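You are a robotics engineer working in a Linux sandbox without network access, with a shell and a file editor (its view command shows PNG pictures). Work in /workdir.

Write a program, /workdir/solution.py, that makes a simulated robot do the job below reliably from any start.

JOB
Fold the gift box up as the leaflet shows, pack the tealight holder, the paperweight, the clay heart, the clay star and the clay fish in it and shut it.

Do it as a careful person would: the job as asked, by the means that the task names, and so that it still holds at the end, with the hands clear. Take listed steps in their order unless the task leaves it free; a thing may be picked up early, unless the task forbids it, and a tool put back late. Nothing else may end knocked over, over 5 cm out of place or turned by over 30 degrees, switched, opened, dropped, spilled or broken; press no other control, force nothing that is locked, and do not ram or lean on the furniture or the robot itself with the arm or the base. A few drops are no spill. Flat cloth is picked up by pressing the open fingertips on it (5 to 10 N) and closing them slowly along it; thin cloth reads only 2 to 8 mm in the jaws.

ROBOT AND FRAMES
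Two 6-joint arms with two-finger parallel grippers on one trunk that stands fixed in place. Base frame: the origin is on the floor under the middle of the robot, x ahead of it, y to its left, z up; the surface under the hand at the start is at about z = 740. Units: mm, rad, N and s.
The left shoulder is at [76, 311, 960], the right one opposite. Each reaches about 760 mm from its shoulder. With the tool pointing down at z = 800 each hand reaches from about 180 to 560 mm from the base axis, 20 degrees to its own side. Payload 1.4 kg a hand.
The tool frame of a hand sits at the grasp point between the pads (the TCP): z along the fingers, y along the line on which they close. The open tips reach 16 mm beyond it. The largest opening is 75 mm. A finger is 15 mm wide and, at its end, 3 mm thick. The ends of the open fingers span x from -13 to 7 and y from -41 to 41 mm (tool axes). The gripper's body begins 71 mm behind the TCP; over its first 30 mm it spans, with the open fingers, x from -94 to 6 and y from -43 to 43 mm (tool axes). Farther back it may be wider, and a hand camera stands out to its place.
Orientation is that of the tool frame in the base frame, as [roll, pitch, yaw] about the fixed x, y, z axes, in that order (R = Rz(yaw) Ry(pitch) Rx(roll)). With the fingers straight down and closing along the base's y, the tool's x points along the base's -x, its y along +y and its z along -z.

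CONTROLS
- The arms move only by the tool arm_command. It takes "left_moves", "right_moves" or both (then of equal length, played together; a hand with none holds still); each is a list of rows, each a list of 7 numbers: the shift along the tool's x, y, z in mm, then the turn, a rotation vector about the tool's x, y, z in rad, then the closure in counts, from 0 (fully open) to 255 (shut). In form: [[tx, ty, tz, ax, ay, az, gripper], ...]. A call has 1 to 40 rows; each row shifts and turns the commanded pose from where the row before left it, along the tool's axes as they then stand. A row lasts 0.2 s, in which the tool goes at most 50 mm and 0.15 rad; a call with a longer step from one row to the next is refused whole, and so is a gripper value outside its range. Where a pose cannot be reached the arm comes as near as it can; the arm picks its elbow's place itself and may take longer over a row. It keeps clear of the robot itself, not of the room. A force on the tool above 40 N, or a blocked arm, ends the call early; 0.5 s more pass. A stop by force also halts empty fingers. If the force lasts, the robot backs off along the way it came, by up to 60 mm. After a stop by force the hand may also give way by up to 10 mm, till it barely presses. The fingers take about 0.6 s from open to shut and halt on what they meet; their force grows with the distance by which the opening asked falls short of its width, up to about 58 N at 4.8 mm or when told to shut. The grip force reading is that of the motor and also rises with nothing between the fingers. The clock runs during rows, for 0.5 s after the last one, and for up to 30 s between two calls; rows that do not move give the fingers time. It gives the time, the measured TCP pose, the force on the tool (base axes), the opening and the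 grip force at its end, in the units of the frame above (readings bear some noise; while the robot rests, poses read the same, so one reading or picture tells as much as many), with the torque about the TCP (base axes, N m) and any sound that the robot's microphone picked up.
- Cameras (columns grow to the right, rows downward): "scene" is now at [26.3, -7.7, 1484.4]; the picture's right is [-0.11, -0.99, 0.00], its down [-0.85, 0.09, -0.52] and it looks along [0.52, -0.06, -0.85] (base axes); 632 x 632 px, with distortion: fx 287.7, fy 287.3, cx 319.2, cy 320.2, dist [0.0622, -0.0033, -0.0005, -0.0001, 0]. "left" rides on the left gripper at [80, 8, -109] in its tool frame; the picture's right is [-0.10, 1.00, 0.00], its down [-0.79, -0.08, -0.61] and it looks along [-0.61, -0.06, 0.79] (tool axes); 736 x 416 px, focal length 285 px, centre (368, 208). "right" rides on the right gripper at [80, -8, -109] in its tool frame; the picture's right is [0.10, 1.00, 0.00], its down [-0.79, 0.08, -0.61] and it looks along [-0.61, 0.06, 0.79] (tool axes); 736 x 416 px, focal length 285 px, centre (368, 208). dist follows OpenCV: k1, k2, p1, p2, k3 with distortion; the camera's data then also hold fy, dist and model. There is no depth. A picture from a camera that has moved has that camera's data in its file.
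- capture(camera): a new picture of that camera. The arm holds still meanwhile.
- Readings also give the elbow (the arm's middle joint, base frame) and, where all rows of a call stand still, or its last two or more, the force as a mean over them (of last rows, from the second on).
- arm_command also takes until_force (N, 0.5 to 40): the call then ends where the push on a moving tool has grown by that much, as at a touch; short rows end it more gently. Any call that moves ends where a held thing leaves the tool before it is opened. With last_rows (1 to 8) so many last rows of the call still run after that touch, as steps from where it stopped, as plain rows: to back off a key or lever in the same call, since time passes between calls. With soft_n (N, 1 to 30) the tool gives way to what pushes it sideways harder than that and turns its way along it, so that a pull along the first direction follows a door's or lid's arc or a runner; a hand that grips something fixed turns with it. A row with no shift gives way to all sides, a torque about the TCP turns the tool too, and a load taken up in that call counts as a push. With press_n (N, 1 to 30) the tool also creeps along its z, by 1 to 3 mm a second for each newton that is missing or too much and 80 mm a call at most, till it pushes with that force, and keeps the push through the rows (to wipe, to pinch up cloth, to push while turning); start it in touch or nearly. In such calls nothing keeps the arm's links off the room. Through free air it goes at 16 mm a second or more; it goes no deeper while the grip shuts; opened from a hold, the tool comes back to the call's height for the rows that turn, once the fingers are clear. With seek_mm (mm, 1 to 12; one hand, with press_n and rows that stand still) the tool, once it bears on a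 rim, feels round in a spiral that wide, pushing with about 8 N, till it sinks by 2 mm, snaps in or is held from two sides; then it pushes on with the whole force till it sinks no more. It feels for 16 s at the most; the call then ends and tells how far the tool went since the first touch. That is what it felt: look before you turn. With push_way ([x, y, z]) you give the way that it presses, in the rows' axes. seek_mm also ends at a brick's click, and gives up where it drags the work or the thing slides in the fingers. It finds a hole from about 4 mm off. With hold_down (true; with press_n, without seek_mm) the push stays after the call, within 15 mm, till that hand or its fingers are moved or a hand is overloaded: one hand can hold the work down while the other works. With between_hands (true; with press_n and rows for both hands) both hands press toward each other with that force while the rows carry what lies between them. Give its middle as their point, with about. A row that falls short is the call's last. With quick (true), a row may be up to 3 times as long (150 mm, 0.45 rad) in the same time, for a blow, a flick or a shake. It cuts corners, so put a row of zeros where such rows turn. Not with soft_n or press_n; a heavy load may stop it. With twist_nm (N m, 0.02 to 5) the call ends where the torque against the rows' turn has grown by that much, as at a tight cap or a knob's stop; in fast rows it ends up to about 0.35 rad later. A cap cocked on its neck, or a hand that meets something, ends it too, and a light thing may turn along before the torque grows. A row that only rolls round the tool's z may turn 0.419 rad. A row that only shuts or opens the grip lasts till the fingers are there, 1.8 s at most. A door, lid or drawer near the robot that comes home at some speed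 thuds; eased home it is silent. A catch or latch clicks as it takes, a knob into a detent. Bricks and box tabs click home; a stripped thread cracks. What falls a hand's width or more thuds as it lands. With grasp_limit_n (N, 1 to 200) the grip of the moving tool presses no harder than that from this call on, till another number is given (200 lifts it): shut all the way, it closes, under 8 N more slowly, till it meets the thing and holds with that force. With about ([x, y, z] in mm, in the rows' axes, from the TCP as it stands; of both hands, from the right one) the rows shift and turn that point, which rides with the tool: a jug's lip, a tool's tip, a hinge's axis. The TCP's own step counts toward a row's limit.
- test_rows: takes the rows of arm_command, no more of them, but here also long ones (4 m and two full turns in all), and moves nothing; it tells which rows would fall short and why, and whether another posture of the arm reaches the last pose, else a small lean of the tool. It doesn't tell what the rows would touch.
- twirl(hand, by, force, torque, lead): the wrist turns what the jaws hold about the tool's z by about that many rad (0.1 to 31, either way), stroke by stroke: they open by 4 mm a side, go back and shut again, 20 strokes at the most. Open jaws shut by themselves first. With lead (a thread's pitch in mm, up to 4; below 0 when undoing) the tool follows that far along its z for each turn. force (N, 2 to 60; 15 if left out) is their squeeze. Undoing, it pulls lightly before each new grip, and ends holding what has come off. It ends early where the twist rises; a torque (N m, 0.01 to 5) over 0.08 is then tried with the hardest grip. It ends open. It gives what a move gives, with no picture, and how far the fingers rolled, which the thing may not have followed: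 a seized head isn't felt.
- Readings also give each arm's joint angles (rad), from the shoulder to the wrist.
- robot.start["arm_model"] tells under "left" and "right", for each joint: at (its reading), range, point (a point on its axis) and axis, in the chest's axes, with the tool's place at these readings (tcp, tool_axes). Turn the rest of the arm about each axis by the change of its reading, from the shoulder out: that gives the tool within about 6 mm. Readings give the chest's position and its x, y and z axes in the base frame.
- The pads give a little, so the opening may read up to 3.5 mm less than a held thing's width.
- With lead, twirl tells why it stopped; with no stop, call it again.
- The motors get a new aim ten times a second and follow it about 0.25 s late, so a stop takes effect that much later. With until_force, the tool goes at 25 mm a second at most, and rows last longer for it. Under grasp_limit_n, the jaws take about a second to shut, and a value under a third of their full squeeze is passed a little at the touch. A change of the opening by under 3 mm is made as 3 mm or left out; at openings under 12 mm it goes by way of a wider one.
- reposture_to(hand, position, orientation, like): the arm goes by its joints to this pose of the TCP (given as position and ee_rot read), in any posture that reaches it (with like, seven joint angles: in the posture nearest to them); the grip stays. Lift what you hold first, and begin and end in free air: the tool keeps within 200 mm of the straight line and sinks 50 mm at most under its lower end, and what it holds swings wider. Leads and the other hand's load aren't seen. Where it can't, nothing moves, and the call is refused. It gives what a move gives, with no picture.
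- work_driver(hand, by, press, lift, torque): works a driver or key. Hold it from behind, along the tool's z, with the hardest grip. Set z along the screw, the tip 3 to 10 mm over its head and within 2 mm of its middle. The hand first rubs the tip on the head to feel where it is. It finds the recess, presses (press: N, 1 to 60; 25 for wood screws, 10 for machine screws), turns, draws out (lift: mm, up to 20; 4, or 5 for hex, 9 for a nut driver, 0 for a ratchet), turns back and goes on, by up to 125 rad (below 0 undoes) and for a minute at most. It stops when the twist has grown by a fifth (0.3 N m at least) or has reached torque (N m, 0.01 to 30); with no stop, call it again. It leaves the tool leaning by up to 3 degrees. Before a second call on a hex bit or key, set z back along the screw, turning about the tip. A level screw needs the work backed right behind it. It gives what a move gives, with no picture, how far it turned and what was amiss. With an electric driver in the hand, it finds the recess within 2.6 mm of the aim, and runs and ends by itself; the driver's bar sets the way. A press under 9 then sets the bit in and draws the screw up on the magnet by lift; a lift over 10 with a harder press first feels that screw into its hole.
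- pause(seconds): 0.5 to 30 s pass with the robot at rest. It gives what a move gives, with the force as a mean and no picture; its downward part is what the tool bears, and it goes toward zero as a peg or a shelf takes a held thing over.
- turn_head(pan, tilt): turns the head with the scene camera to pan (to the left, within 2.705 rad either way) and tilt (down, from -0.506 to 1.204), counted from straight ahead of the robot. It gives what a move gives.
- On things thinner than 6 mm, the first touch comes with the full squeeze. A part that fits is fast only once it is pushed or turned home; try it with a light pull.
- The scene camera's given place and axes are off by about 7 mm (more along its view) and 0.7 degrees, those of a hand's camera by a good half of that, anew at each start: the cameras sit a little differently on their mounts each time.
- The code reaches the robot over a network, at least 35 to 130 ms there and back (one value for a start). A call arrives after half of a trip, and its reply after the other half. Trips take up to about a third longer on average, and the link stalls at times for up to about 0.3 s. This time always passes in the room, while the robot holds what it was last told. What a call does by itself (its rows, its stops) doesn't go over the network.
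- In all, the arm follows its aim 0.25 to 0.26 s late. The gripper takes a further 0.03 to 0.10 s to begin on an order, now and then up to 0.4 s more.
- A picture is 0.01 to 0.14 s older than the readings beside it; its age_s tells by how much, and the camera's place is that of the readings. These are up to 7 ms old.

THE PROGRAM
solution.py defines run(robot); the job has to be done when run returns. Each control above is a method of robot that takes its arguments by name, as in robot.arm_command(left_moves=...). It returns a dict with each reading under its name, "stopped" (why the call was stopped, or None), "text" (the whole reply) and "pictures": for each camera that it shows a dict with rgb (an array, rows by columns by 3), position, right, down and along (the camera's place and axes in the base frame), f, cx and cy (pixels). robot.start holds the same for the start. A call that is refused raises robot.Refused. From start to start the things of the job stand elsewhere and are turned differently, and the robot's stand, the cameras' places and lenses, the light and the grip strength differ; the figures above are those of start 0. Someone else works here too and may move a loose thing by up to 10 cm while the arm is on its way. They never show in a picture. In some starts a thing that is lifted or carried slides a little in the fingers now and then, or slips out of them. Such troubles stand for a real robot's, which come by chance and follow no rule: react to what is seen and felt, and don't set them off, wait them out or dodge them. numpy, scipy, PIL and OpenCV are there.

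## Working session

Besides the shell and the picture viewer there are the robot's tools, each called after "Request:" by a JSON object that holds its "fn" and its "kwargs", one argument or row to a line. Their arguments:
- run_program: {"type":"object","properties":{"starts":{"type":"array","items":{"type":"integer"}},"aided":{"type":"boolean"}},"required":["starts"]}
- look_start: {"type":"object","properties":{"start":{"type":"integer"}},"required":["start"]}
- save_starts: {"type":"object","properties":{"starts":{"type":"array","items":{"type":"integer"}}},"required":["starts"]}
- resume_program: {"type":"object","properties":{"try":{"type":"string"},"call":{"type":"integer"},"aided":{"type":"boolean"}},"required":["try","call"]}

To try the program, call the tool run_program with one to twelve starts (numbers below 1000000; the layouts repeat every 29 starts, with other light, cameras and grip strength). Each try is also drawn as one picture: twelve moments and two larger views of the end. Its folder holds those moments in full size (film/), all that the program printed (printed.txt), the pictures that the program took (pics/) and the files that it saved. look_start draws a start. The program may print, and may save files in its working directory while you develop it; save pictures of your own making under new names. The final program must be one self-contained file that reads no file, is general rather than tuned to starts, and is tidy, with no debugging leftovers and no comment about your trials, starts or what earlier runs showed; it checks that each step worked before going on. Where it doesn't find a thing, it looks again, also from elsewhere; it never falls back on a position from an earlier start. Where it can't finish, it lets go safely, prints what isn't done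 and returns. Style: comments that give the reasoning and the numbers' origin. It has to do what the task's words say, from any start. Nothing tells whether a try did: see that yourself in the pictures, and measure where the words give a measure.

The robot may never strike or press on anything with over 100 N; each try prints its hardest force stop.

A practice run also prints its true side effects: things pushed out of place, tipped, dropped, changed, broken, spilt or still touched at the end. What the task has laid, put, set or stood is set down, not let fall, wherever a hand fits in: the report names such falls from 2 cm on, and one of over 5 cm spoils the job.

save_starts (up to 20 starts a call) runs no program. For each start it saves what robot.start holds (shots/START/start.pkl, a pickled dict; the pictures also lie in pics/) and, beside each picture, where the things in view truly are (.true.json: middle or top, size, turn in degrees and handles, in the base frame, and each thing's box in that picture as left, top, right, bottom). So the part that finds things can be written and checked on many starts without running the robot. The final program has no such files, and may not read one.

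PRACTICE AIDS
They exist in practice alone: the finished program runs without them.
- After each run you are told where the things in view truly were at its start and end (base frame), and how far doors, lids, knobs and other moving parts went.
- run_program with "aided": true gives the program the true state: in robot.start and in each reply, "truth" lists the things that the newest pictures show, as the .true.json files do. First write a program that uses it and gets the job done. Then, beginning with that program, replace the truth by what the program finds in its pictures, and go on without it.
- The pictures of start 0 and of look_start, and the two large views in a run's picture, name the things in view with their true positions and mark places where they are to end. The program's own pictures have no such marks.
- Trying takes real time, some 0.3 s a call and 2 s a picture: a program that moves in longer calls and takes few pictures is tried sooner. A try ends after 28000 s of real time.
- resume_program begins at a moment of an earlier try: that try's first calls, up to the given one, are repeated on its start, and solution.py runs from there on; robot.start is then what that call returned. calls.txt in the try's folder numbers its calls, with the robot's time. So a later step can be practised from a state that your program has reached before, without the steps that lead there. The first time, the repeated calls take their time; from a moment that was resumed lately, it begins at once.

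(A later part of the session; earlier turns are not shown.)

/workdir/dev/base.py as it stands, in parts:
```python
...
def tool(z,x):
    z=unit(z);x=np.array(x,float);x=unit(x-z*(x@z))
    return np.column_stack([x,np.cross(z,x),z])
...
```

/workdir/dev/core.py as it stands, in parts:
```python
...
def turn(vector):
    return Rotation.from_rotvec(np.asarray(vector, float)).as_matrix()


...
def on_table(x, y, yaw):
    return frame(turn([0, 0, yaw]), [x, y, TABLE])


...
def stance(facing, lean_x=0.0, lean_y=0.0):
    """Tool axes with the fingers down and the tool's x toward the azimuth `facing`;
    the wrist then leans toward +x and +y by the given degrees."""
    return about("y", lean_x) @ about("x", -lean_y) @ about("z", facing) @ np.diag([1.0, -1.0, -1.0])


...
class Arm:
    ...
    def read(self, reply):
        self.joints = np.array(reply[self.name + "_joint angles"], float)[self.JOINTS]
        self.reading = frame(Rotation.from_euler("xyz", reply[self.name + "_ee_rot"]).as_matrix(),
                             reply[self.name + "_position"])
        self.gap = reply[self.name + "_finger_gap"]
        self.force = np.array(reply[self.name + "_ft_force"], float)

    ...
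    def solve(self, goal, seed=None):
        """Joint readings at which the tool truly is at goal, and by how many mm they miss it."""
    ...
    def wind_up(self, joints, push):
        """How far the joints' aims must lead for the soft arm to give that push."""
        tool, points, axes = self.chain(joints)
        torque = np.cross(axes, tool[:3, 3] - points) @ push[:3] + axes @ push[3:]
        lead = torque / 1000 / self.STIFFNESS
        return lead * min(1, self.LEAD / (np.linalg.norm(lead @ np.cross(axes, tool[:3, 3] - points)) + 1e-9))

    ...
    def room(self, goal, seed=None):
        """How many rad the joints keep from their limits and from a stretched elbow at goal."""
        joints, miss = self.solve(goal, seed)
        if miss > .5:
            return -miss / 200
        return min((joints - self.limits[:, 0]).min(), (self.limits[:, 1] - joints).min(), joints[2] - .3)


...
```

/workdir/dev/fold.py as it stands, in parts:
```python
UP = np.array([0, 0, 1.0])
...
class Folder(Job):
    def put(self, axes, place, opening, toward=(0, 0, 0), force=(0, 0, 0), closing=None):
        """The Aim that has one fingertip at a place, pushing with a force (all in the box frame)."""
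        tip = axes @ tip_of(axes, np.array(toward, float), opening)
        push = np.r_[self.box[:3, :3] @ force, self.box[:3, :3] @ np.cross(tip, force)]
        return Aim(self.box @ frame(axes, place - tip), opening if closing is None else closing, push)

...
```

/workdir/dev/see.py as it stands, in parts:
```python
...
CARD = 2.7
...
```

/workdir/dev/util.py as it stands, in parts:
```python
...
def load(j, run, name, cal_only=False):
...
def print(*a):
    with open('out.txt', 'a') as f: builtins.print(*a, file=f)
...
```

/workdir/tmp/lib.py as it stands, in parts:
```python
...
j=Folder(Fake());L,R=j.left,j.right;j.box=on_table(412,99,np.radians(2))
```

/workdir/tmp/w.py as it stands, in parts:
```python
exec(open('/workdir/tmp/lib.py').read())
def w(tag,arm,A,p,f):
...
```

```bash
cd /workdir && cat dev/fold.py dev/util.py dev/e11.py dev/e10.py dev/e9.py; cat dev/mk.sh dev/o dev/mont.py dev/film.py; cat tmp/lib.py; ls tmp; nproc; free -g
```

```text
UP = np.array([0, 0, 1.0])


def tip_of(axes, toward, opening):
    """The lowest corner (tool axes) of the fingertip that lies toward that direction."""
    x = np.interp(axes[2, 0], [-.05, .05], [TIP_FRONT, TIP_BACK])
    return np.array([x, np.sign(axes[:, 1] @ toward) * opening / 2, TIP_Z])


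class Folder(Job):
    def put(self, axes, place, opening, toward=(0, 0, 0), force=(0, 0, 0), closing=None):
        """The Aim that has one fingertip at a place, pushing with a force (all in the box frame)."""
        tip = axes @ tip_of(axes, np.array(toward, float), opening)
        push = np.r_[self.box[:3, :3] @ force, self.box[:3, :3] @ np.cross(tip, force)]
        return Aim(self.box @ frame(axes, place - tip), opening if closing is None else closing, push)

    def tip(self, arm, toward=(0, 0, 0)):
        """Where that fingertip is in the box frame."""
        pose = inv(self.box) @ arm.pose
        return carry(pose, tip_of(pose[:3, :3], np.array(toward, float), arm.gap))

    def travel(self, arm, goal, height=90):
        """Up, across and down to a goal."""
        above, over = arm.aim.copy(), goal.pose.copy()
        for pose in (above, over):
            pose[2, 3] = max(pose[2, 3], TABLE + height)
        rows = self.track(arm, [above], 20) \
            + self.track(arm, [above] + self.swing(arm, over, TABLE + height), 40, goal.opening)[len(self.track(arm, [above], 40)):]
        self.play({arm: rows})
        self.move(arm, goal, 20)

    def hold(self, arm, x, y, axes, force=20):
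        place = np.array([x, y, CARD])
        self.travel(arm, self.put(axes, place + 10 * UP, 0))
        self.move(arm, [self.put(axes, place, 0), self.put(axes, place, 0, force=-force * UP)], 9)

    def let_go(self, arm, rise=60):
        above = arm.aim.copy()
        above[2, 3] += 6
        self.move(arm, above, 12)
        above[2, 3] += rise
        self.move(arm, above, 25)

    def pinch(self, arm, hinge, out, length, axes, inset=14, top=18):
        """Lifts a flat panel's edge: one finger stands by the crease, the other nips the edge, and the hand tips."""
        hinge, out = np.array(hinge, float), np.array(out, float)
        spindle, anchor = np.cross(out, UP), hinge - inset * out + CARD * UP

        def aim(tilt, opening, press=0, rise=0, closing=None):
            return self.put(turn(np.radians(tilt) * spindle) @ axes, anchor + rise * UP, opening, -out, -press * UP, closing)

        wide = length + inset + 6
        level = -np.degrees((CARD + .4) / wide)
        self.travel(arm, aim(level, wide, rise=10))
        self.move(arm, [aim(level, wide), aim(level, wide, 24)], 9)
        self.play({arm: [aim(level, wide - 3 * i, 24, closing=wide - 4 * i) for i in (.5, 1, 1.5, 2)]
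                   + [aim(level, wide - 6, 24, closing=wide - 16)] * 5}, grasp_limit_n=14)
        held = arm.gap
        print("pinch", held - length, self.reply[arm.name + "_finger_force"], self.tip(arm, -out), self.tip(arm, out), arm.force)  # DEV
        for tilt in (6, 12, top):
            self.move(arm, aim(tilt, held, 24, closing=wide - 16), 7)
            print(tilt, arm.gap, self.reply[arm.name + "_finger_force"], arm.force); tr(self)  # DEV
        self.grip(arm, wide)
        self.move(arm, [aim(tilt, wide), aim(tilt, wide, rise=8), aim(0, wide, rise=25)], 14)
        return tilt

    def push_over(self, arm, hinge, out, length, axes, rest, angle, stiffness=.085):
        """Folds a raised panel on to an angle, with the flat inner face of one finger."""
        hinge, out = np.array(hinge, float) + CARD / 2 * UP, np.array(out, float)
        aims = []
        for a in np.r_[np.arange(rest, angle - 5, 12), angle]:
            c, s = np.cos(np.radians(a)), np.sin(np.radians(a))
            force = stiffness * min(a - rest, .4 * a + 7)
            if a < 90:
                place = hinge + (length * c + s) * out + max(min(length * s - 11, (length - 12) * s), 1) * UP
                push = -max(3.5, force) * out
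            else:
                place = hinge + ((length - 12) * c + s) * out + ((length - 12) * s - c) * UP
                push = force * (c * UP - s * out)
            aims.append(self.put(axes, place, OPEN, out, push))
        start = hinge + (length + 7) * out + UP
        self.travel(arm, self.put(axes, start, OPEN, out), 45)
        self.move(arm, self.put(axes, start - 7 * out, OPEN, out), 10)
        for part in (aims[:3], aims[3:6], aims[6:]):
            self.move(arm, part, 10); tr(self); print(self.tip(arm, out), carry(inv(self.box) @ arm.aim, tip_of(axes, out, OPEN)), arm.force)  # DEV
        self.move(arm, [self.put(axes, hinge + 12 * -out + (length + 5) * UP, OPEN, out),
                        self.put(axes, hinge + 10 * out + (length + 20) * UP, OPEN, out)], 14)

    def fold_ear(self, arm, sx, sy, axes, side=79):
        """One finger leads the ear round its crease; then the jaws squeeze it against the side."""
        inward = np.array([-sx, 0, 0.])
        lean = 45 / np.tan(np.radians(side))

        def aim(u, v, trailing, z=25):
            return self.put(axes, np.array([sx * (SIDE_X - u), sy * (EAR_Y + v), z]), u - trailing, inward)

        back = -lean - 14
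        self.travel(arm, aim(back - 8, 40, back - 8))
        for part in ([aim(0, 40, back), aim(22, 36, back), aim(34, 12, back)], [aim(36, -12, back), aim(34, -32, back), aim(30, -46, back)], [aim(16.6, -50, -1.4)]):
            self.move(arm, part, 8, grasp_limit_n=12); tr(self); print(self.tip(arm, inward), arm.gap, self.reply[arm.name + "_finger_force"])  # DEV
        self.move(arm, [aim(40, -50, back), aim(40, -50, back, 75)], 15)


import pickle, glob, os
np.set_printoptions(precision=1, suppress=True, linewidth=170)
def save(j):
    pickle.dump(j.log, open('log.pkl', 'wb'))
def mark(j, name):
    d = {k: v for k, v in j.__dict__.items() if k not in ('robot', 'log', 'reply')}
    d['arms'] = {n: a.__dict__ for n, a in j.arms.items()}; d.pop('left'); d.pop('right')
    d['calls'] = j.robot.n; pickle.dump((j.reply['time'], d), open(f'state_{name}.pkl', 'wb')); print('MARK', name, j.reply['time'], 'call', j.robot.n)
def load(j, run, name, cal_only=False):
    t, d = pickle.load(open(glob.glob(f'/workdir/runs/{run}*/state_{name}.pkl')[0], 'rb'))
    for n, a in d.pop('arms').items():
        if cal_only:
            A = j.arms[n]; q = A.solve(A.aim)[0]
            for k in ('at', 'points', 'axes', 'tool', 'fix'): setattr(A, k, a[k])
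            A.aim = A.pose
        else: j.arms[n].__dict__.update(a)
    j.__dict__.update(d); j.robot.n = d.get('calls', 47); j.fails = 0
class Counting:
    def __init__(s, robot): s.r = robot; s.n = 0; s.start = robot.start; s.Refused = robot.Refused
    def __getattr__(s, k):
        f = getattr(s.r, k)
        def g(*a, **kw):
            s.n += 1; return f(*a, **kw)
        return g
SHORT = {'right side': 'ns', 'left side': 'fs', 'right front ear': 'nfe', 'left front ear': 'ffe', 'right back ear': 'nbe', 'left back ear': 'fbe', 'front wall': 'fw', 'wall top': 'top', 'inner wall': 'iw', 'back wall': 'bw', 'lid': 'lid', 'lid flap': 'flap', 'right lid wing': 'nw', 'left lid wing': 'fwg'}
def truth(j, tag='', cams=('scene',)):
    th = {}
    for c in cams:
        j.picture(c, tag)
        for t in j.log[-1][2].get('truth', []): th[t['name']] = t
    b = th.get('gift box')
    print(' T', tag, b and (b['centre'], b['yaw'], b['tilt']), {SHORT[k[9:]]: t['now'] for k, t in th.items() if 'now' in t and abs(t['now']) > .5})
    return th
def show(j, arm, tag='', pt=(0, 0, TIP_Z)):
    B = inv(j.box); pt = np.array(pt, float)
    print('  ', tag, arm.name[0], 'aim', carry(B @ arm.aim, pt), 'is', carry(B @ arm.pose, pt), 'rot', np.degrees(turn_of(B @ arm.pose @ inv(B @ arm.aim))), 'F', B[:3, :3] @ arm.force, 'gap', arm.gap)
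def at(j, axes, where, pt=(0, 0, TIP_Z), F=None, gap=None):
    P = j.box @ frame(axes, np.array(where, float) - axes @ np.array(pt, float))
    if F is None and gap is None: return P
    F = j.box[:3, :3] @ np.array((0, 0, 0) if F is None else F, float)
    return Aim(P, gap, np.r_[F, np.cross(P[:3, :3] @ np.array(pt, float), F)])
import builtins
def print(*a):
    with open('out.txt', 'a') as f: builtins.print(*a, file=f)
def th_of(j): return {t['name']:t for t in j.reply.get('truth',[])}
def ang(j): return {SHORT[k[9:]]: t['now'] for k, t in th_of(j).items() if 'now' in t}
def tr(j,tag=''):
    b=th_of(j).get('gift box')
    print(' t',tag,j.reply['time'],b and (b['centre'], b['yaw'], b['tilt']), {k:v for k,v in ang(j).items() if abs(v) > .3})
def rebox(j):
    b=th_of(j)['gift box'];j.box=on_table(b['centre'][0],b['centre'][1],np.radians(b['yaw']-180))
def run(robot):
    j=Folder(Counting(robot));L,R=j.left,j.right;load(j,'007','cal');truth(j)
    for sx,ly in ((1,15),(-1,0)):
        A=stance(90,0,ly);j.pinch(L,(sx*SIDE_X,0,0),(sx,0,0),51,A);truth(j,'',('left',));rebox(j)
    j.park(L);truth(j);mark(j,'pinched')
    R.LEAD=300
    H=stance(200,0,-28);j.hold(R,0,-65,H,16)
    for f in range(18,34,2):
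        ok=j.move(R,j.put(H,np.array([0,-65,CARD]),0,force=-f*UP),9);print(f,np.linalg.norm((R.command-R.reading)[:3,3]),R.force,j.tip(R))
        if not ok: break
    save(j)
def run(robot):
    j=Job(Counting(robot));L,R=j.left,j.right;load(j,'007','cal')
    # right camera looks along +y at the left hand
    best=None
    for fac in range(90,300,15):
      for ly in (-40,-50,-60,-70):
        for lx in (-20,0,20):
          A=stance(fac,lx,ly);d=A@R.mount[:3,2];cam=np.array([400,-130,980.])
          P=frame(A,cam-A@R.mount[:3,3])
          sc=d@[0,1,0]
          if R.room(P)>.1 and (best is None or sc>best[0]): best=(sc,P,fac,lx,ly)
    print(best[0],best[2:]);j.move(R,j.swing(R,best[1],880),40)
    for fac,g in ((90,75),(135,75),(180,75),(180,0),(225,0)):
        j.move(L,j.swing(L,frame(stance(fac),[400,200,870]),860),40,opening=g);j.picture('right');j.picture('scene')
    save(j)
def run(robot):
    j=Job(Counting(robot));L,R=j.left,j.right;load(j,'017','ns');truth(j,'',('left',));rebox(j)
    H=stance(200,0,-28);hp=(TIP_FRONT,0,TIP_Z);hx=(0,-60)
    p=(0,-37.5,TIP_Z);y=55;A=stance(90,-5,25)
    j.move(L,[at(j,stance(90),(-96,0,8),gap=40),at(j,stance(90),(-96,0,70),gap=75),at(j,A,(-130,y,70),p),at(j,A,(-130,y,25),p)],20)
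    j.move(R,j.swing(R,at(j,H,(*hx,70),hp),830),40,opening=0)
    j.move(R,[at(j,H,(*hx,10),hp),at(j,H,(*hx,2),hp),at(j,H,(*hx,0),hp,F=(0,0,-22))],10);show(j,R,'hold',hp)
    def arc(a,r=38,f=0):
        c,s=np.cos(np.radians(a)),np.sin(np.radians(a))
        return at(j,A,(-96.5-r*c-1.4*s,y,1.4+r*s-1.4*c),p,F=(f*s,0,f*c))
    truth(j,'',('left','right'))
    for a in (70,90,105,120,135,150,165):
        j.move(L,arc(a,f=max(0,min((a-66)*.11,(a*.4+7)*.11))),10);tr(j,a);show(j,L,'',p)
    truth(j,'',('left','right'))
    j.move(L,[arc(a,f=max(0,a-90)*.08) for a in (150,130,110,90,70)],10);tr(j,'back')
    truth(j,'',('left','right'))
    mark(j,'ns');save(j)
#!/bin/bash
# usage: mk.sh file...   concatenates into solution.py
cd /workdir/dev; cat "$@" | grep -v '^from base\|^from vis' > ../solution.py
#!/bin/bash
d=$(ls -d /workdir/runs/* | tail -1); date +%H:%M; cat $d/out.txt; tail -8 $d/printed.txt
import sys,pickle,numpy as np,cv2
# mont.py run cols scale idx...
run=sys.argv[1];cols=int(sys.argv[2]);sc=float(sys.argv[3])
import glob
d=glob.glob(f'/workdir/runs/{run}*')[0]
L=pickle.load(open(d+'/log.pkl','rb'))
idx=[int(i) for i in sys.argv[4:]] or range(len(L))
ims=[]
for i in idx:
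    c,tag,r=L[i];im=r['pictures'][c]['rgb']
    im=im[::-1,::-1] if c!='scene' else cv2.resize(im[200:430,110:517],(736,416),interpolation=cv2.INTER_CUBIC)
    im=cv2.resize(np.ascontiguousarray(im),None,fx=sc,fy=sc,interpolation=cv2.INTER_AREA if sc<1 else cv2.INTER_CUBIC)
    cv2.putText(im,f'{i} {c[0]} {tag}',(5,15),0,.5,(255,255,0),1);ims.append(im)
while len(ims)%cols: ims.append(ims[0]*0)
cv2.imwrite('/workdir/tmp/m.png',np.vstack([np.hstack(ims[i:i+cols]) for i in range(0,len(ims),cols)])[:,:,::-1])
import sys,glob,cv2,numpy as np
d=glob.glob(f'/workdir/runs/{sys.argv[1]}*')[0];fs=sorted(glob.glob(d+'/film/*'))
idx=[int(i) for i in sys.argv[2:]];ims=[]
for i in idx:
    im=cv2.imread(fs[i]);h=im.shape[0];k=h/632;im=cv2.resize(im[int(170*k):int(450*k),int(130*k):int(500*k)],(555,420),interpolation=cv2.INTER_CUBIC);cv2.putText(im,fs[i].split('/')[-1],(5,15),0,.5,(0,0,255),1);ims.append(im)
print([f.split('/')[-1] for f in fs]);cv2.imwrite('/workdir/tmp/m.png',np.hstack(ims))
for f in ('core','see','job0','fold'): exec(open(f'/workdir/dev/{f}.py').read())
import pickle,glob
np.set_printoptions(precision=2,suppress=True,linewidth=200)
class Fake:
    def __init__(s,n=18): s.start=pickle.load(open(f'/workdir/shots/{n}/start.pkl','rb'))
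j=Folder(Fake());L,R=j.left,j.right;j.box=on_table(412,99,np.radians(2))
ba.py
cal.pkl
cal1.py
cal2.py
cam.py
hand.py
lay.py
leaf.png
leaf2.png
lib.py
m.png
m0.png
m1.png
m2.png
reach.py
rect.py
st.py
summ.py
t1.py
tip.py
tip2.py
w.py
2
               total        used        free      shared  buff/cache   available
Mem:               3           0           3           0           0           3
Swap:              0           0           0
```

View /workdir/start0/pics/000_scene.png

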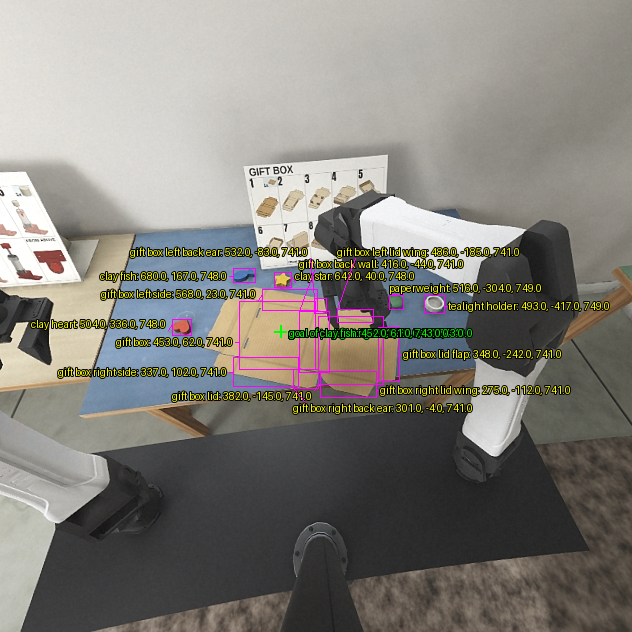

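```bash
cd /workdir && python3 -c "
import cv2
for f in ['tmp/leaf.png','tmp/leaf2.png']:
    print(cv2.imread(f).shape)
"; cat tmp/lay.py; cat shots/18/pics/*scene*.true.json | head -c 3000; ls runs/021_start18 runs/021_start18/film; cat runs/021_start18/out.txt
```

```text
(1664, 1472, 3)
(1400, 1600, 3)
exec(open('/workdir/dev/core.py').read());exec(open('/workdir/dev/see.py').read())
import pickle,json
ims=[];c=4.5
xs,ys=np.arange(900,80,-c),np.arange(600,-620,-c)
for n in range(29):
    s=pickle.load(open(f'/workdir/shots/{n}/start.pkl','rb'));v=View(s['pictures']['scene'])
    im=np.nan_to_num(table_map(v,s['pictures']['scene']['rgb'].astype(np.float32),xs,ys)).astype(np.uint8).copy()
    px=lambda p:(int((600-p[1])/c),int((900-p[0])/c))
    for p in carry(on_table(420,80,0),OUTLINE): im[px(p)[::-1]]=(255,255,0)
    for t in json.load(open(f'/workdir/shots/{n}/pics/000_scene.true.json'))['things']:
        if not t['name'].startswith('gift'): cv2.circle(im,px(t['centre']),6,(255,0,255),1)
    cv2.putText(im,str(n),(3,14),0,.5,(255,0,0),2);ims.append(im)
ims.append(ims[0]*0)
cv2.imwrite('/workdir/tmp/m.png',np.vstack([np.hstack(ims[i:i+6]) for i in range(0,30,6)])[:,:,::-1])
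{"time_s": 0.0, "things": [{"name": "gift box", "centre": [412.0, 99.0, 741.0], "size": [193.0, 173.0, 3.0], "yaw": -178.0, "tilt": 0, "foot_top_z": [740.0, 743.0], "box": [260, 258, 319, 316]}, {"name": "tealight holder", "centre": [312.0, -414.0, 749.0], "size": [55.0, 55.0, 19.0], "yaw": 127.0, "tilt": 0, "foot_top_z": [740.0, 759.0], "box": [456, 312, 478, 332]}, {"name": "gift box inside", "top": [412.0, 97.0, 743.0], "size": [166.0, 136.0], "yaw": -178.0}, {"name": "paperweight", "centre": [535.0, -299.0, 749.0], "size": [49.0, 49.0, 18.0], "yaw": -63.0, "tilt": 0, "foot_top_z": [740.0, 758.0], "box": [411, 248, 426, 263]}, {"name": "clay heart", "centre": [388.0, 496.0, 748.0], "size": [51.0, 43.0, 16.0], "yaw": 177.0, "tilt": 0, "foot_top_z": [740.0, 756.0], "box": [146, 277, 166, 295]}, {"name": "clay star", "centre": [292.0, 346.0, 748.0], "size": [52.0, 50.0, 16.0], "yaw": -171.0, "tilt": 0, "foot_top_z": [740.0, 756.0], "box": [190, 309, 211, 328]}, {"name": "clay fish", "centre": [554.0, 331.0, 748.0], "size": [67.0, 33.0, 16.0], "yaw": 111.0, "tilt": 0, "foot_top_z": [740.0, 756.0], "box": [209, 236, 232, 251]}, {"name": "gift box right lid wing", "centre": [307.0, -127.0, 741.0], "handles": [[292.0, -140.0, 741.0]], "moves": "turns", "axis": [-0.03, 1.0, 0.0], "pivot": [327.0, -123.0, 741.0], "now": 0.0, "shut_open": [90.0, 0.0], "box": [338, 314, 389, 329]}, {"name": "gift box right back ear", "centre": [294.0, -17.0, 741.0], "handles": [[299.0, -39.0, 741.0]], "moves": "turns", "axis": [-1.0, -0.03, 0.0], "pivot": [292.0, 12.0, 741.0], "now": 0.0, "shut_open": [90.0, 0.0], "box": [318, 316, 337, 332]}, {"name": "gift box lid", "centre": [419.0, -121.0, 741.0], "moves": "turns", "axis": [-1.0, -0.03, 0.0], "pivot": [416.0, -39.0, 741.0], "now": 0.0, "shut_open":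 [90.0, 0.0], "box": [335, 260, 392, 315]}, {"name": "gift box back wall", "centre": [416.0, -14.0, 741.0], "moves": "turns", "axis": [-1.0, -0.03, 0.0], "pivot": [415.0, 12.0, 741.0], "now": -0.0, "shut_open": [90.0, 0.0], "box": [318, 259, 337, 316]}, {"name": "gift box lid flap", "centre": [422.0, -223.0, 741.0], "handles": [[423.0, -237.0, 741.0]], "moves": "turns", "axis": [-1.0, -0.03, 0.0], "pivot": [421.0, -202.0, 741.0], "now": 0.0, "shut_open": [90.0, 0.0], "box": [389, 267, 406, 313]}, {"name": "gift box right side", "centre": [290.0, 95.0, 741.0], "moves": "turns", "axis": [-0.03, 1.0, 0.0], "pivot": [316.0, 96.0, 741.0], "now": 0.0, "shut_open": [90.0, 0.0], "box": [259, 315, 318, 332]}, {"name": "gift box left lid wing", "centre": [531.0, -120.0, 741.0], "handles": [[546.0, -132.0, 741.0]], "moves": "turns", "axis": [0.03, -1.0, 0.0], "pivot": [511.0, -118.0, 741.0], "now": 0.0, "shut_open": [90.0, 0.0], "box": [338, 250, 371, 262]}, {"name": "gift box left back ear", "centre": [538.0, -9.0, 741.0], "handles": [[528.0, -32.0, 741.0]], "moves": "turns", "axis": [-1.0, -0.03, 0.0], "pivot": [537.0, 19.0, 741.0], "now": 0.0, "shut_open": [90.0, 0.0], "box": [318,runs/021_start18:
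calls.txt
film
film.png
log.pkl
out.txt
pics
printed.txt
solution.py
state_pinched.pkl

runs/021_start18/film:
00_90s.png
01_95s.png
02_95s.png
03_100s.png
04_112s.png
05_119s.png
06_126s.png
07_134s.png
08_141s.png
09_148s.png
10_157s.png
11_164s.png
 T  ([412.0, 99.0, 741.0], -178.0, 0) {}
pinch 16.0 9.2 [82.3  3.3 -4.5] [149.3   3.   -7.2] [ 0.4 -1.1 21.4]
6 66.5 14.3 [ 1.5 -1.2 20.6]
 t  113.3 ([413.0, 99.0, 741.0], -178.0, 0) {'fs': 10.2}
12 65.8 10.9 [ 4.7 -1.5 16.8]
 t  114.3 ([413.0, 99.0, 741.0], -178.0, 0) {'fs': 17.5}
18 62.5 8.6 [ 0.   0.3 16.3]
 t  115.8 ([413.0, 99.0, 741.0], -178.0, 0) {'fs': 25.6}
 T  ([413.0, 99.0, 741.0], -178.0, 0) {'fs': 6.9}
pinch 14.099999999999994 12.8 [-89.1   0.3  -1.6] [-154.2    0.1   -2.7] [-1.7 -1.3 21.3]
6 64.6 11.3 [-2.4  0.7 21.7]
 t  134.8 ([412.0, 99.0, 741.0], -178.0, 0) {'ns': 10.5, 'fs': 6.9}
12 57.4 0.0 [ 0.5 -0.7 19.6]
 t  136.3 ([411.0, 99.0, 741.0], -178.0, 0) {'ns': 1.7, 'fs': 6.9}
18 54.0 0.0 [-1.5  0.9 20.3]
 t  137.4 ([410.0, 99.0, 741.0], -178.0, 0) {'ns': 1.7, 'fs': 6.9}
 T  ([410.0, 99.0, 741.0], -178.0, 0) {'ns': 1.7, 'fs': 6.9}
 T  ([410.0, 99.0, 741.0], -178.0, 0) {'ns': 1.7}
MARK pinched 148.1 call 70
18 85.67138736865968 [-3.  -1.2 17.4] [  0.6 -66.1  -1.4]
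20 94.91426621751934 [ 0.6  0.7 18.9] [  0.4 -66.2  -1.9]
22 103.69288865720816 [ 0.   1.2 20.6] [ -0.5 -66.4  -2.4]
24 111.64577159944763 [ 0.   0.  23.5] [ -1.1 -67.3  -3.6]
26 119.19555772028882 [-0.4  0.8 24.5] [ -2.2 -68.4  -4.8]
28 128.13947814780724 [ 1.9  1.2 25.7] [ -3.  -68.3  -5.2]
30 136.54431918767642 [-0.2  1.8 27.8] [ -3.1 -68.9  -6.1]
32 142.58702368052317 [ 2.7  2.  28.5] [ -4.3 -69.9  -9.3]
```

View /workdir/tmp/leaf2.png

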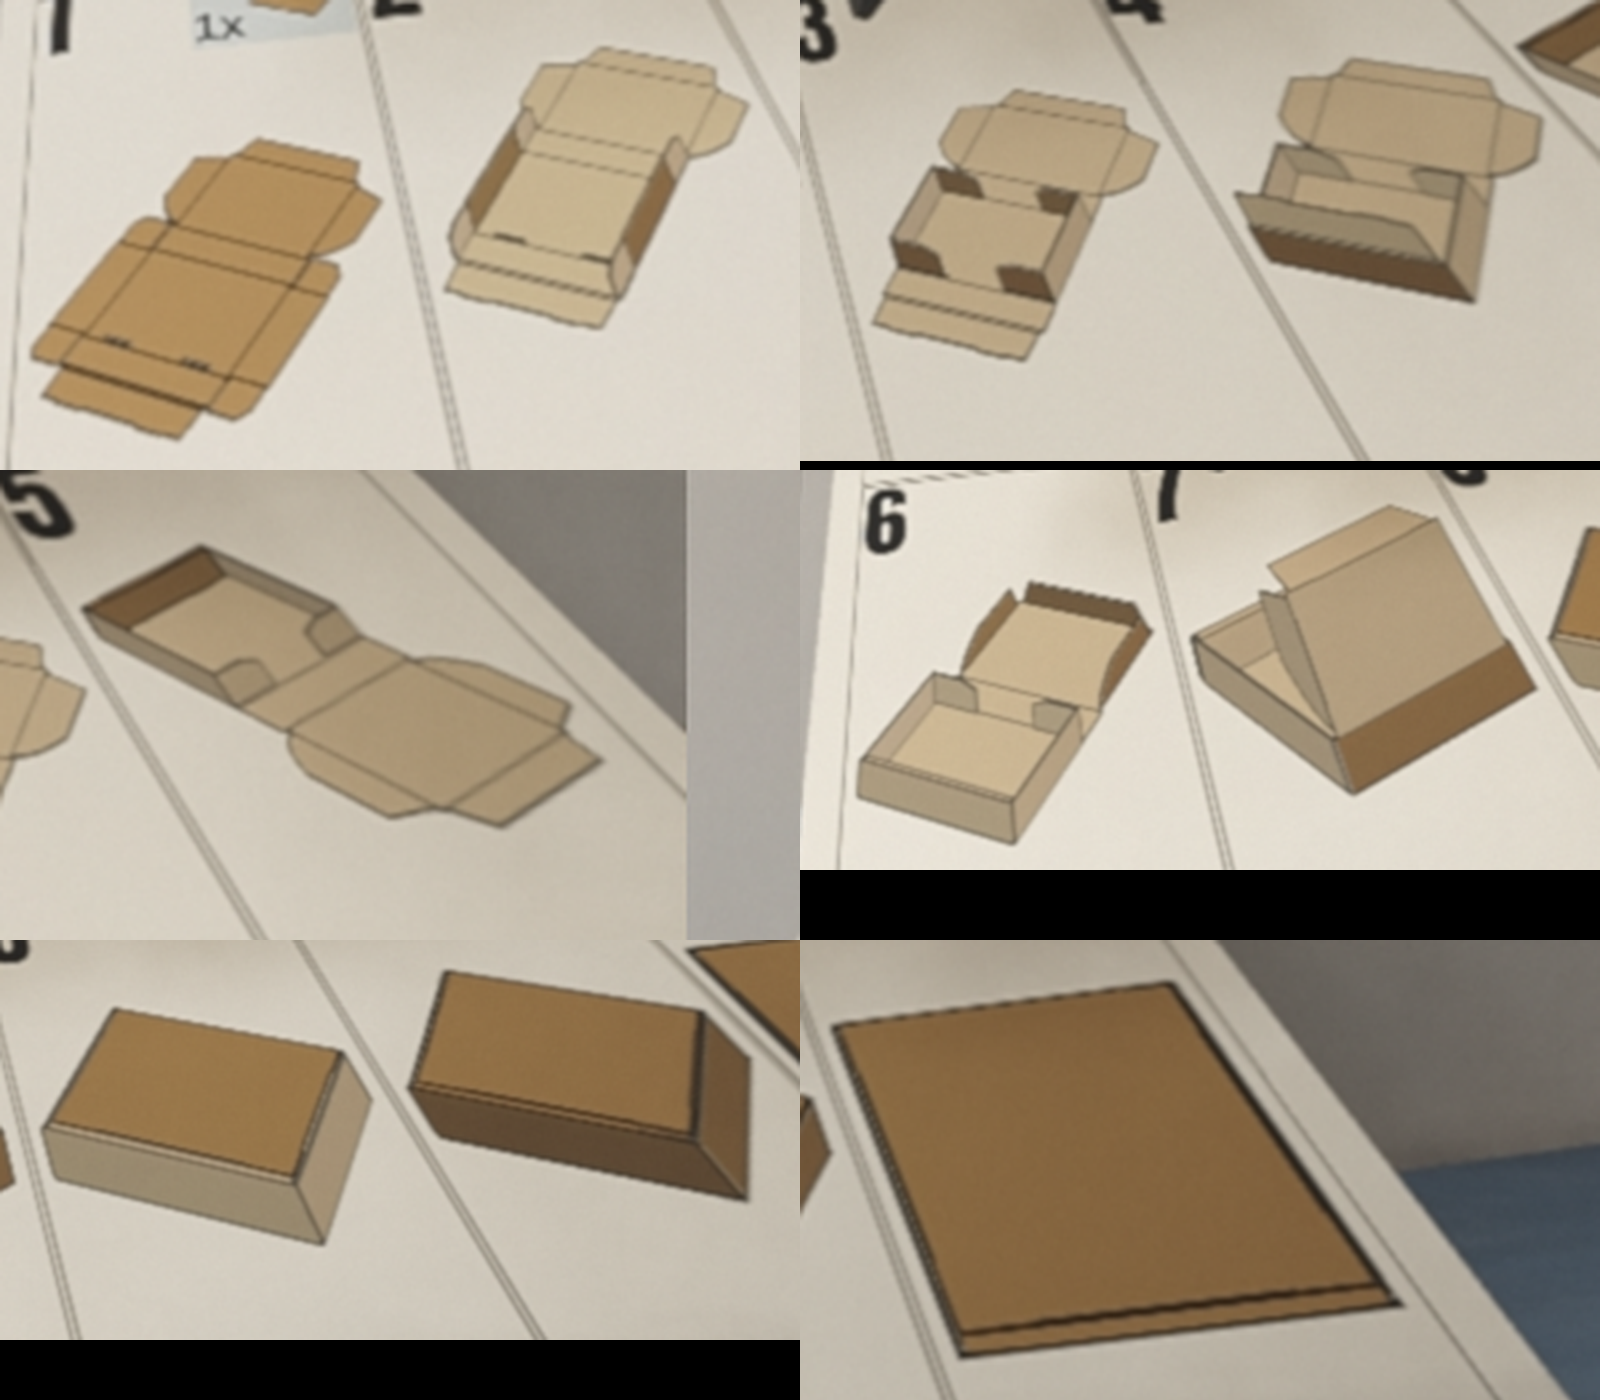

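```bash
cd /workdir
cat > tmp/f1.py <<'E'
exec(open('/workdir/tmp/lib.py').read())
import json
print(L.limits.round(2), L.points.round(0), L.tool[:3,3])
def feas(arm,hinge,out,Ln,facing,lean,tmax=38):
    hinge,out=np.array(hinge,float),np.array(out,float);sp=np.cross(out,UP)
    A=turn(np.radians(lean)*out)@stance(facing);r=[]
    for t,g,D in ((0,Ln+18,14),(tmax,Ln+8,14),(28,10,40)):
        a=j.put(turn(np.radians(t)*sp)@A,hinge-D*out+CARD*UP,g,-out);q,m=arm.solve(a.pose)
        q2=q+arm.wind_up(q,np.r_[0,0,-24,0,0,0]);r.append(min(arm.room(a.pose),(q2-arm.limits[:,0]).min(),(arm.limits[:,1]-q2).min(),q2[2]-.3))
    return min(r)
P={'ns':((-96.5,0,0),(-1,0,0),51,(90,270),(-50,0,50),1),'fs':((96.5,0,0),(1,0,0),51,(90,270),(-50,0,50),1),
 'nw':((-92.3,-235,0),(-1,0,0),43,(90,270),(0,),1),'fw':((92.3,-235,0),(1,0,0),43,(90,270),(0,),1),
 'flap':((0,-300.8,0),(0,-1,0),43,(0,180),(-40,0),0),'iw':((0,141,0),(0,1,0),52,(0,180),(0,),0)}
for n in range(29):
    t=json.load(open(f'/workdir/shots/{n}/pics/000_scene.true.json'))['things'][0]
    j.box=on_table(*t['centre'][:2],np.radians(t['yaw']-180));s=f"{n} {t['centre'][0]:.0f} {t['centre'][1]:.0f} {(t['yaw'])%360-180:.0f} "
    for k,(h,o,Ln,fs,offs,ax) in P.items():
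        best=max((feas(arm,np.array(h)+off*np.eye(3)[ax],o,Ln,f,le)-abs(le)*.001,arm.name[0],f,le,off) for arm in (L,R) for f in fs for le in (-25,0,25) for off in offs if not (ax and (f==90)!=(arm is L)))
        s+=f' | {k} {best[0]:.2f} {best[1]}{best[2]} {best[3]} {best[4]}'
    print(s)
E
time python3 tmp/f1.py
```

```text
[[-2.58  3.02]
 [-1.54  2.06]
 [ 0.03  3.05]
 [-1.54  1.54]
 [ 0.03  3.11]
 [-2.06  2.06]] [[  60.  300.  919.]
 [  74.  314.  960.]
 [  89.  329. 1223.]
 [ 268.  507. 1218.]
 [ 296.  535. 1144.]
 [ 268.  507. 1108.]] [222.7 508.  977.6]
0 453 62 -19  | ns 0.73 r270 -25 -50 | fs 0.48 r270 25 -50 | nw 0.42 r270 -25 0 | fw 0.69 r270 0 0 | flap 0.50 r180 25 0 | iw 0.85 l180 -25 0
1 479 18 -14  | ns 0.46 r270 -25 -50 | fs -0.09 r270 25 -50 | nw 0.43 r270 -25 0 | fw 0.69 r270 25 0 | flap 0.66 r180 25 0 | iw 0.79 l180 -25 0
2 393 69 -11  | ns 0.73 r270 -25 -50 | fs 0.77 r270 25 -50 | nw 0.43 r270 0 0 | fw 0.77 r270 0 0 | flap 0.52 r180 0 -40 | iw 0.77 l180 -25 0
3 435 96 23  | ns 0.74 l90 25 0 | fs 0.82 l90 -25 0 | nw -0.32 l90 25 0 | fw -0.37 r270 0 0 | flap 0.89 r180 25 0 | iw 0.59 l180 -25 0
4 480 117 23  | ns 0.56 l90 25 50 | fs 0.72 l90 -25 50 | nw -0.48 l90 25 0 | fw -0.60 r270 0 0 | flap 0.89 r180 25 -40 | iw 0.67 l180 -25 0
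5 403 32 -12  | ns 0.73 r270 -25 -50 | fs 0.79 r270 25 -50 | nw 0.43 r270 0 0 | fw 0.70 r270 0 0 | flap 0.60 r180 0 -40 | iw 0.76 l180 -25 0
6 403 103 -24  | ns 0.78 r270 -25 0 | fs 0.87 r270 25 -50 | nw 0.65 r270 0 0 | fw 0.84 r270 0 0 | flap 0.86 l180 25 -40 | iw 0.85 l180 -25 0
7 467 103 -9  | ns 0.28 r270 -25 -50 | fs -0.11 l90 -25 50 | nw 0.43 r270 -25 0 | fw 0.71 r270 25 0 | flap 0.73 r180 25 0 | iw 0.81 l180 -25 0
8 372 62 -16  | ns 0.76 r270 -25 50 | fs 0.92 r270 25 -50 | nw 0.59 r270 0 0 | fw 0.65 r270 0 0 | flap 0.52 r180 0 -40 | iw 0.76 l180 -25 0
9 446 -4 1  | ns 0.28 l90 25 50 | fs 0.02 l90 -25 50 | nw 0.12 r270 -25 0 | fw 0.49 r270 25 0 | flap 0.80 r180 25 0 | iw 0.73 l180 -25 0
10 439 125 -26  | ns 0.78 r270 -25 -50 | fs 0.50 r270 25 -50 | nw 0.56 r270 0 0 | fw 0.73 r270 0 0 | flap 0.94 l180 25 -40 | iw 0.96 l180 -25 0
11 400 62 -24  | ns 0.77 r270 -25 0 | fs 0.94 r270 25 -50 | nw 0.66 r270 0 0 | fw 0.73 r270 0 0 | flap 0.66 l180 25 -40 | iw 0.86 l180 -25 0
12 362 -25 -26  | ns 0.77 r270 -25 50 | fs 0.94 r270 25 50 | nw 0.45 r270 25 0 | fw 0.66 r270 -25 0 | flap 0.48 r180 -25 -40 | iw 0.79 l180 -25 0
13 384 80 -10  | ns 0.73 r270 -25 -50 | fs 0.77 r270 25 -50 | nw 0.44 r270 0 0 | fw 0.77 r270 0 0 | flap 0.51 r180 0 -40 | iw 0.72 l180 -25 0
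14 481 68 11  | ns 0.33 l90 25 50 | fs 0.35 l90 -25 50 | nw -0.51 r270 0 0 | fw -0.30 r270 0 0 | flap 0.83 r180 25 0 | iw 0.73 l180 -25 0
15 484 75 -8  | ns 0.17 r270 -25 -50 | fs -0.20 l90 -25 50 | nw 0.30 r270 -25 0 | fw 0.61 r270 25 0 | flap 0.73 r180 25 0 | iw 0.79 l180 -25 0
16 438 121 16  | ns 0.56 l90 25 0 | fs 0.76 l90 -25 50 | nw -0.26 l90 25 0 | fw -0.30 r270 25 0 | flap 0.81 r180 25 0 | iw 0.64 l180 -25 0
17 384 102 -5  | ns 0.63 r270 -25 -50 | fs 0.70 l90 -25 0 | nw 0.41 r270 -25 0 | fw 0.67 r270 0 0 | flap 0.53 r180 25 0 | iw 0.64 l180 -25 0
18 412 99 2  | ns 0.43 l90 25 -50 | fs 0.68 l90 -25 50 | nw 0.29 r270 -25 0 | fw 0.63 r270 25 0 | flap 0.74 r180 25 0 | iw 0.68 l180 -25 0
19 442 10 8  | ns 0.46 l90 25 50 | fs 0.57 l90 -25 50 | nw 0.01 r270 0 0 | fw 0.14 r270 25 0 | flap 0.84 r180 25 0 | iw 0.63 l180 -25 0
20 471 10 3  | ns 0.20 l90 25 50 | fs -0.12 l90 -25 50 | nw -0.03 r270 -25 0 | fw -0.05 r270 25 0 | flap 0.81 r180 25 0 | iw 0.71 l180 -25 0
21 418 141 1  | ns 0.38 l90 25 -50 | fs 0.64 l90 -25 50 | nw 0.31 r270 -25 0 | fw 0.62 r270 25 0 | flap 0.73 r180 25 0 | iw 0.71 l180 -25 0
22 349 9 6  | ns 0.73 l90 25 -50 | fs 0.86 l90 -25 0 | nw 0.35 r270 0 0 | fw 0.63 r270 0 0 | flap 0.88 r180 0 -40 | iw 0.57 r180 -25 0
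23 423 -17 14  | ns 0.71 l90 25 50 | fs 0.76 l90 -25 50 | nw 0.06 r270 25 0 | fw 0.23 r270 0 0 | flap 0.92 r180 25 0 | iw 0.66 r180 -25 0
24 460 104 5  | ns 0.28 l90 25 0 | fs 0.50 l90 -25 50 | nw -0.02 r270 -25 0 | fw -0.09 r270 25 0 | flap 0.76 r180 25 0 | iw 0.74 l180 -25 0
25 355 54 -30  | ns 0.83 r270 -25 50 | fs 1.01 r270 25 0 | nw 0.65 r270 0 0 | fw 0.60 r270 0 0 | flap 0.81 l180 25 -40 | iw 0.80 l180 -25 0
26 455 105 -9  | ns 0.37 r270 -25 -50 | fs -0.04 l90 -25 50 | nw 0.47 r270 -25 0 | fw 0.76 r270 25 0 | flap 0.74 r180 25 0 | iw 0.81 l180 -25 0
27 512 111 4  | ns -0.00 l90 25 50 | fs -0.19 l90 -25 50 | nw -0.52 l90 25 0 | fw -0.32 r270 25 0 | flap 0.76 r180 25 0 | iw 0.76 l180 -25 0
28 429 85 -3  | ns 0.37 r270 -25 -50 | fs 0.53 l90 -25 50 | nw 0.36 r270 -25 0 | fw 0.70 r270 25 0 | flap 0.73 r180 25 0 | iw 0.76 l180 -25 0
real	1m23.574s
user	1m23.167s
sys	0m0.101s
```

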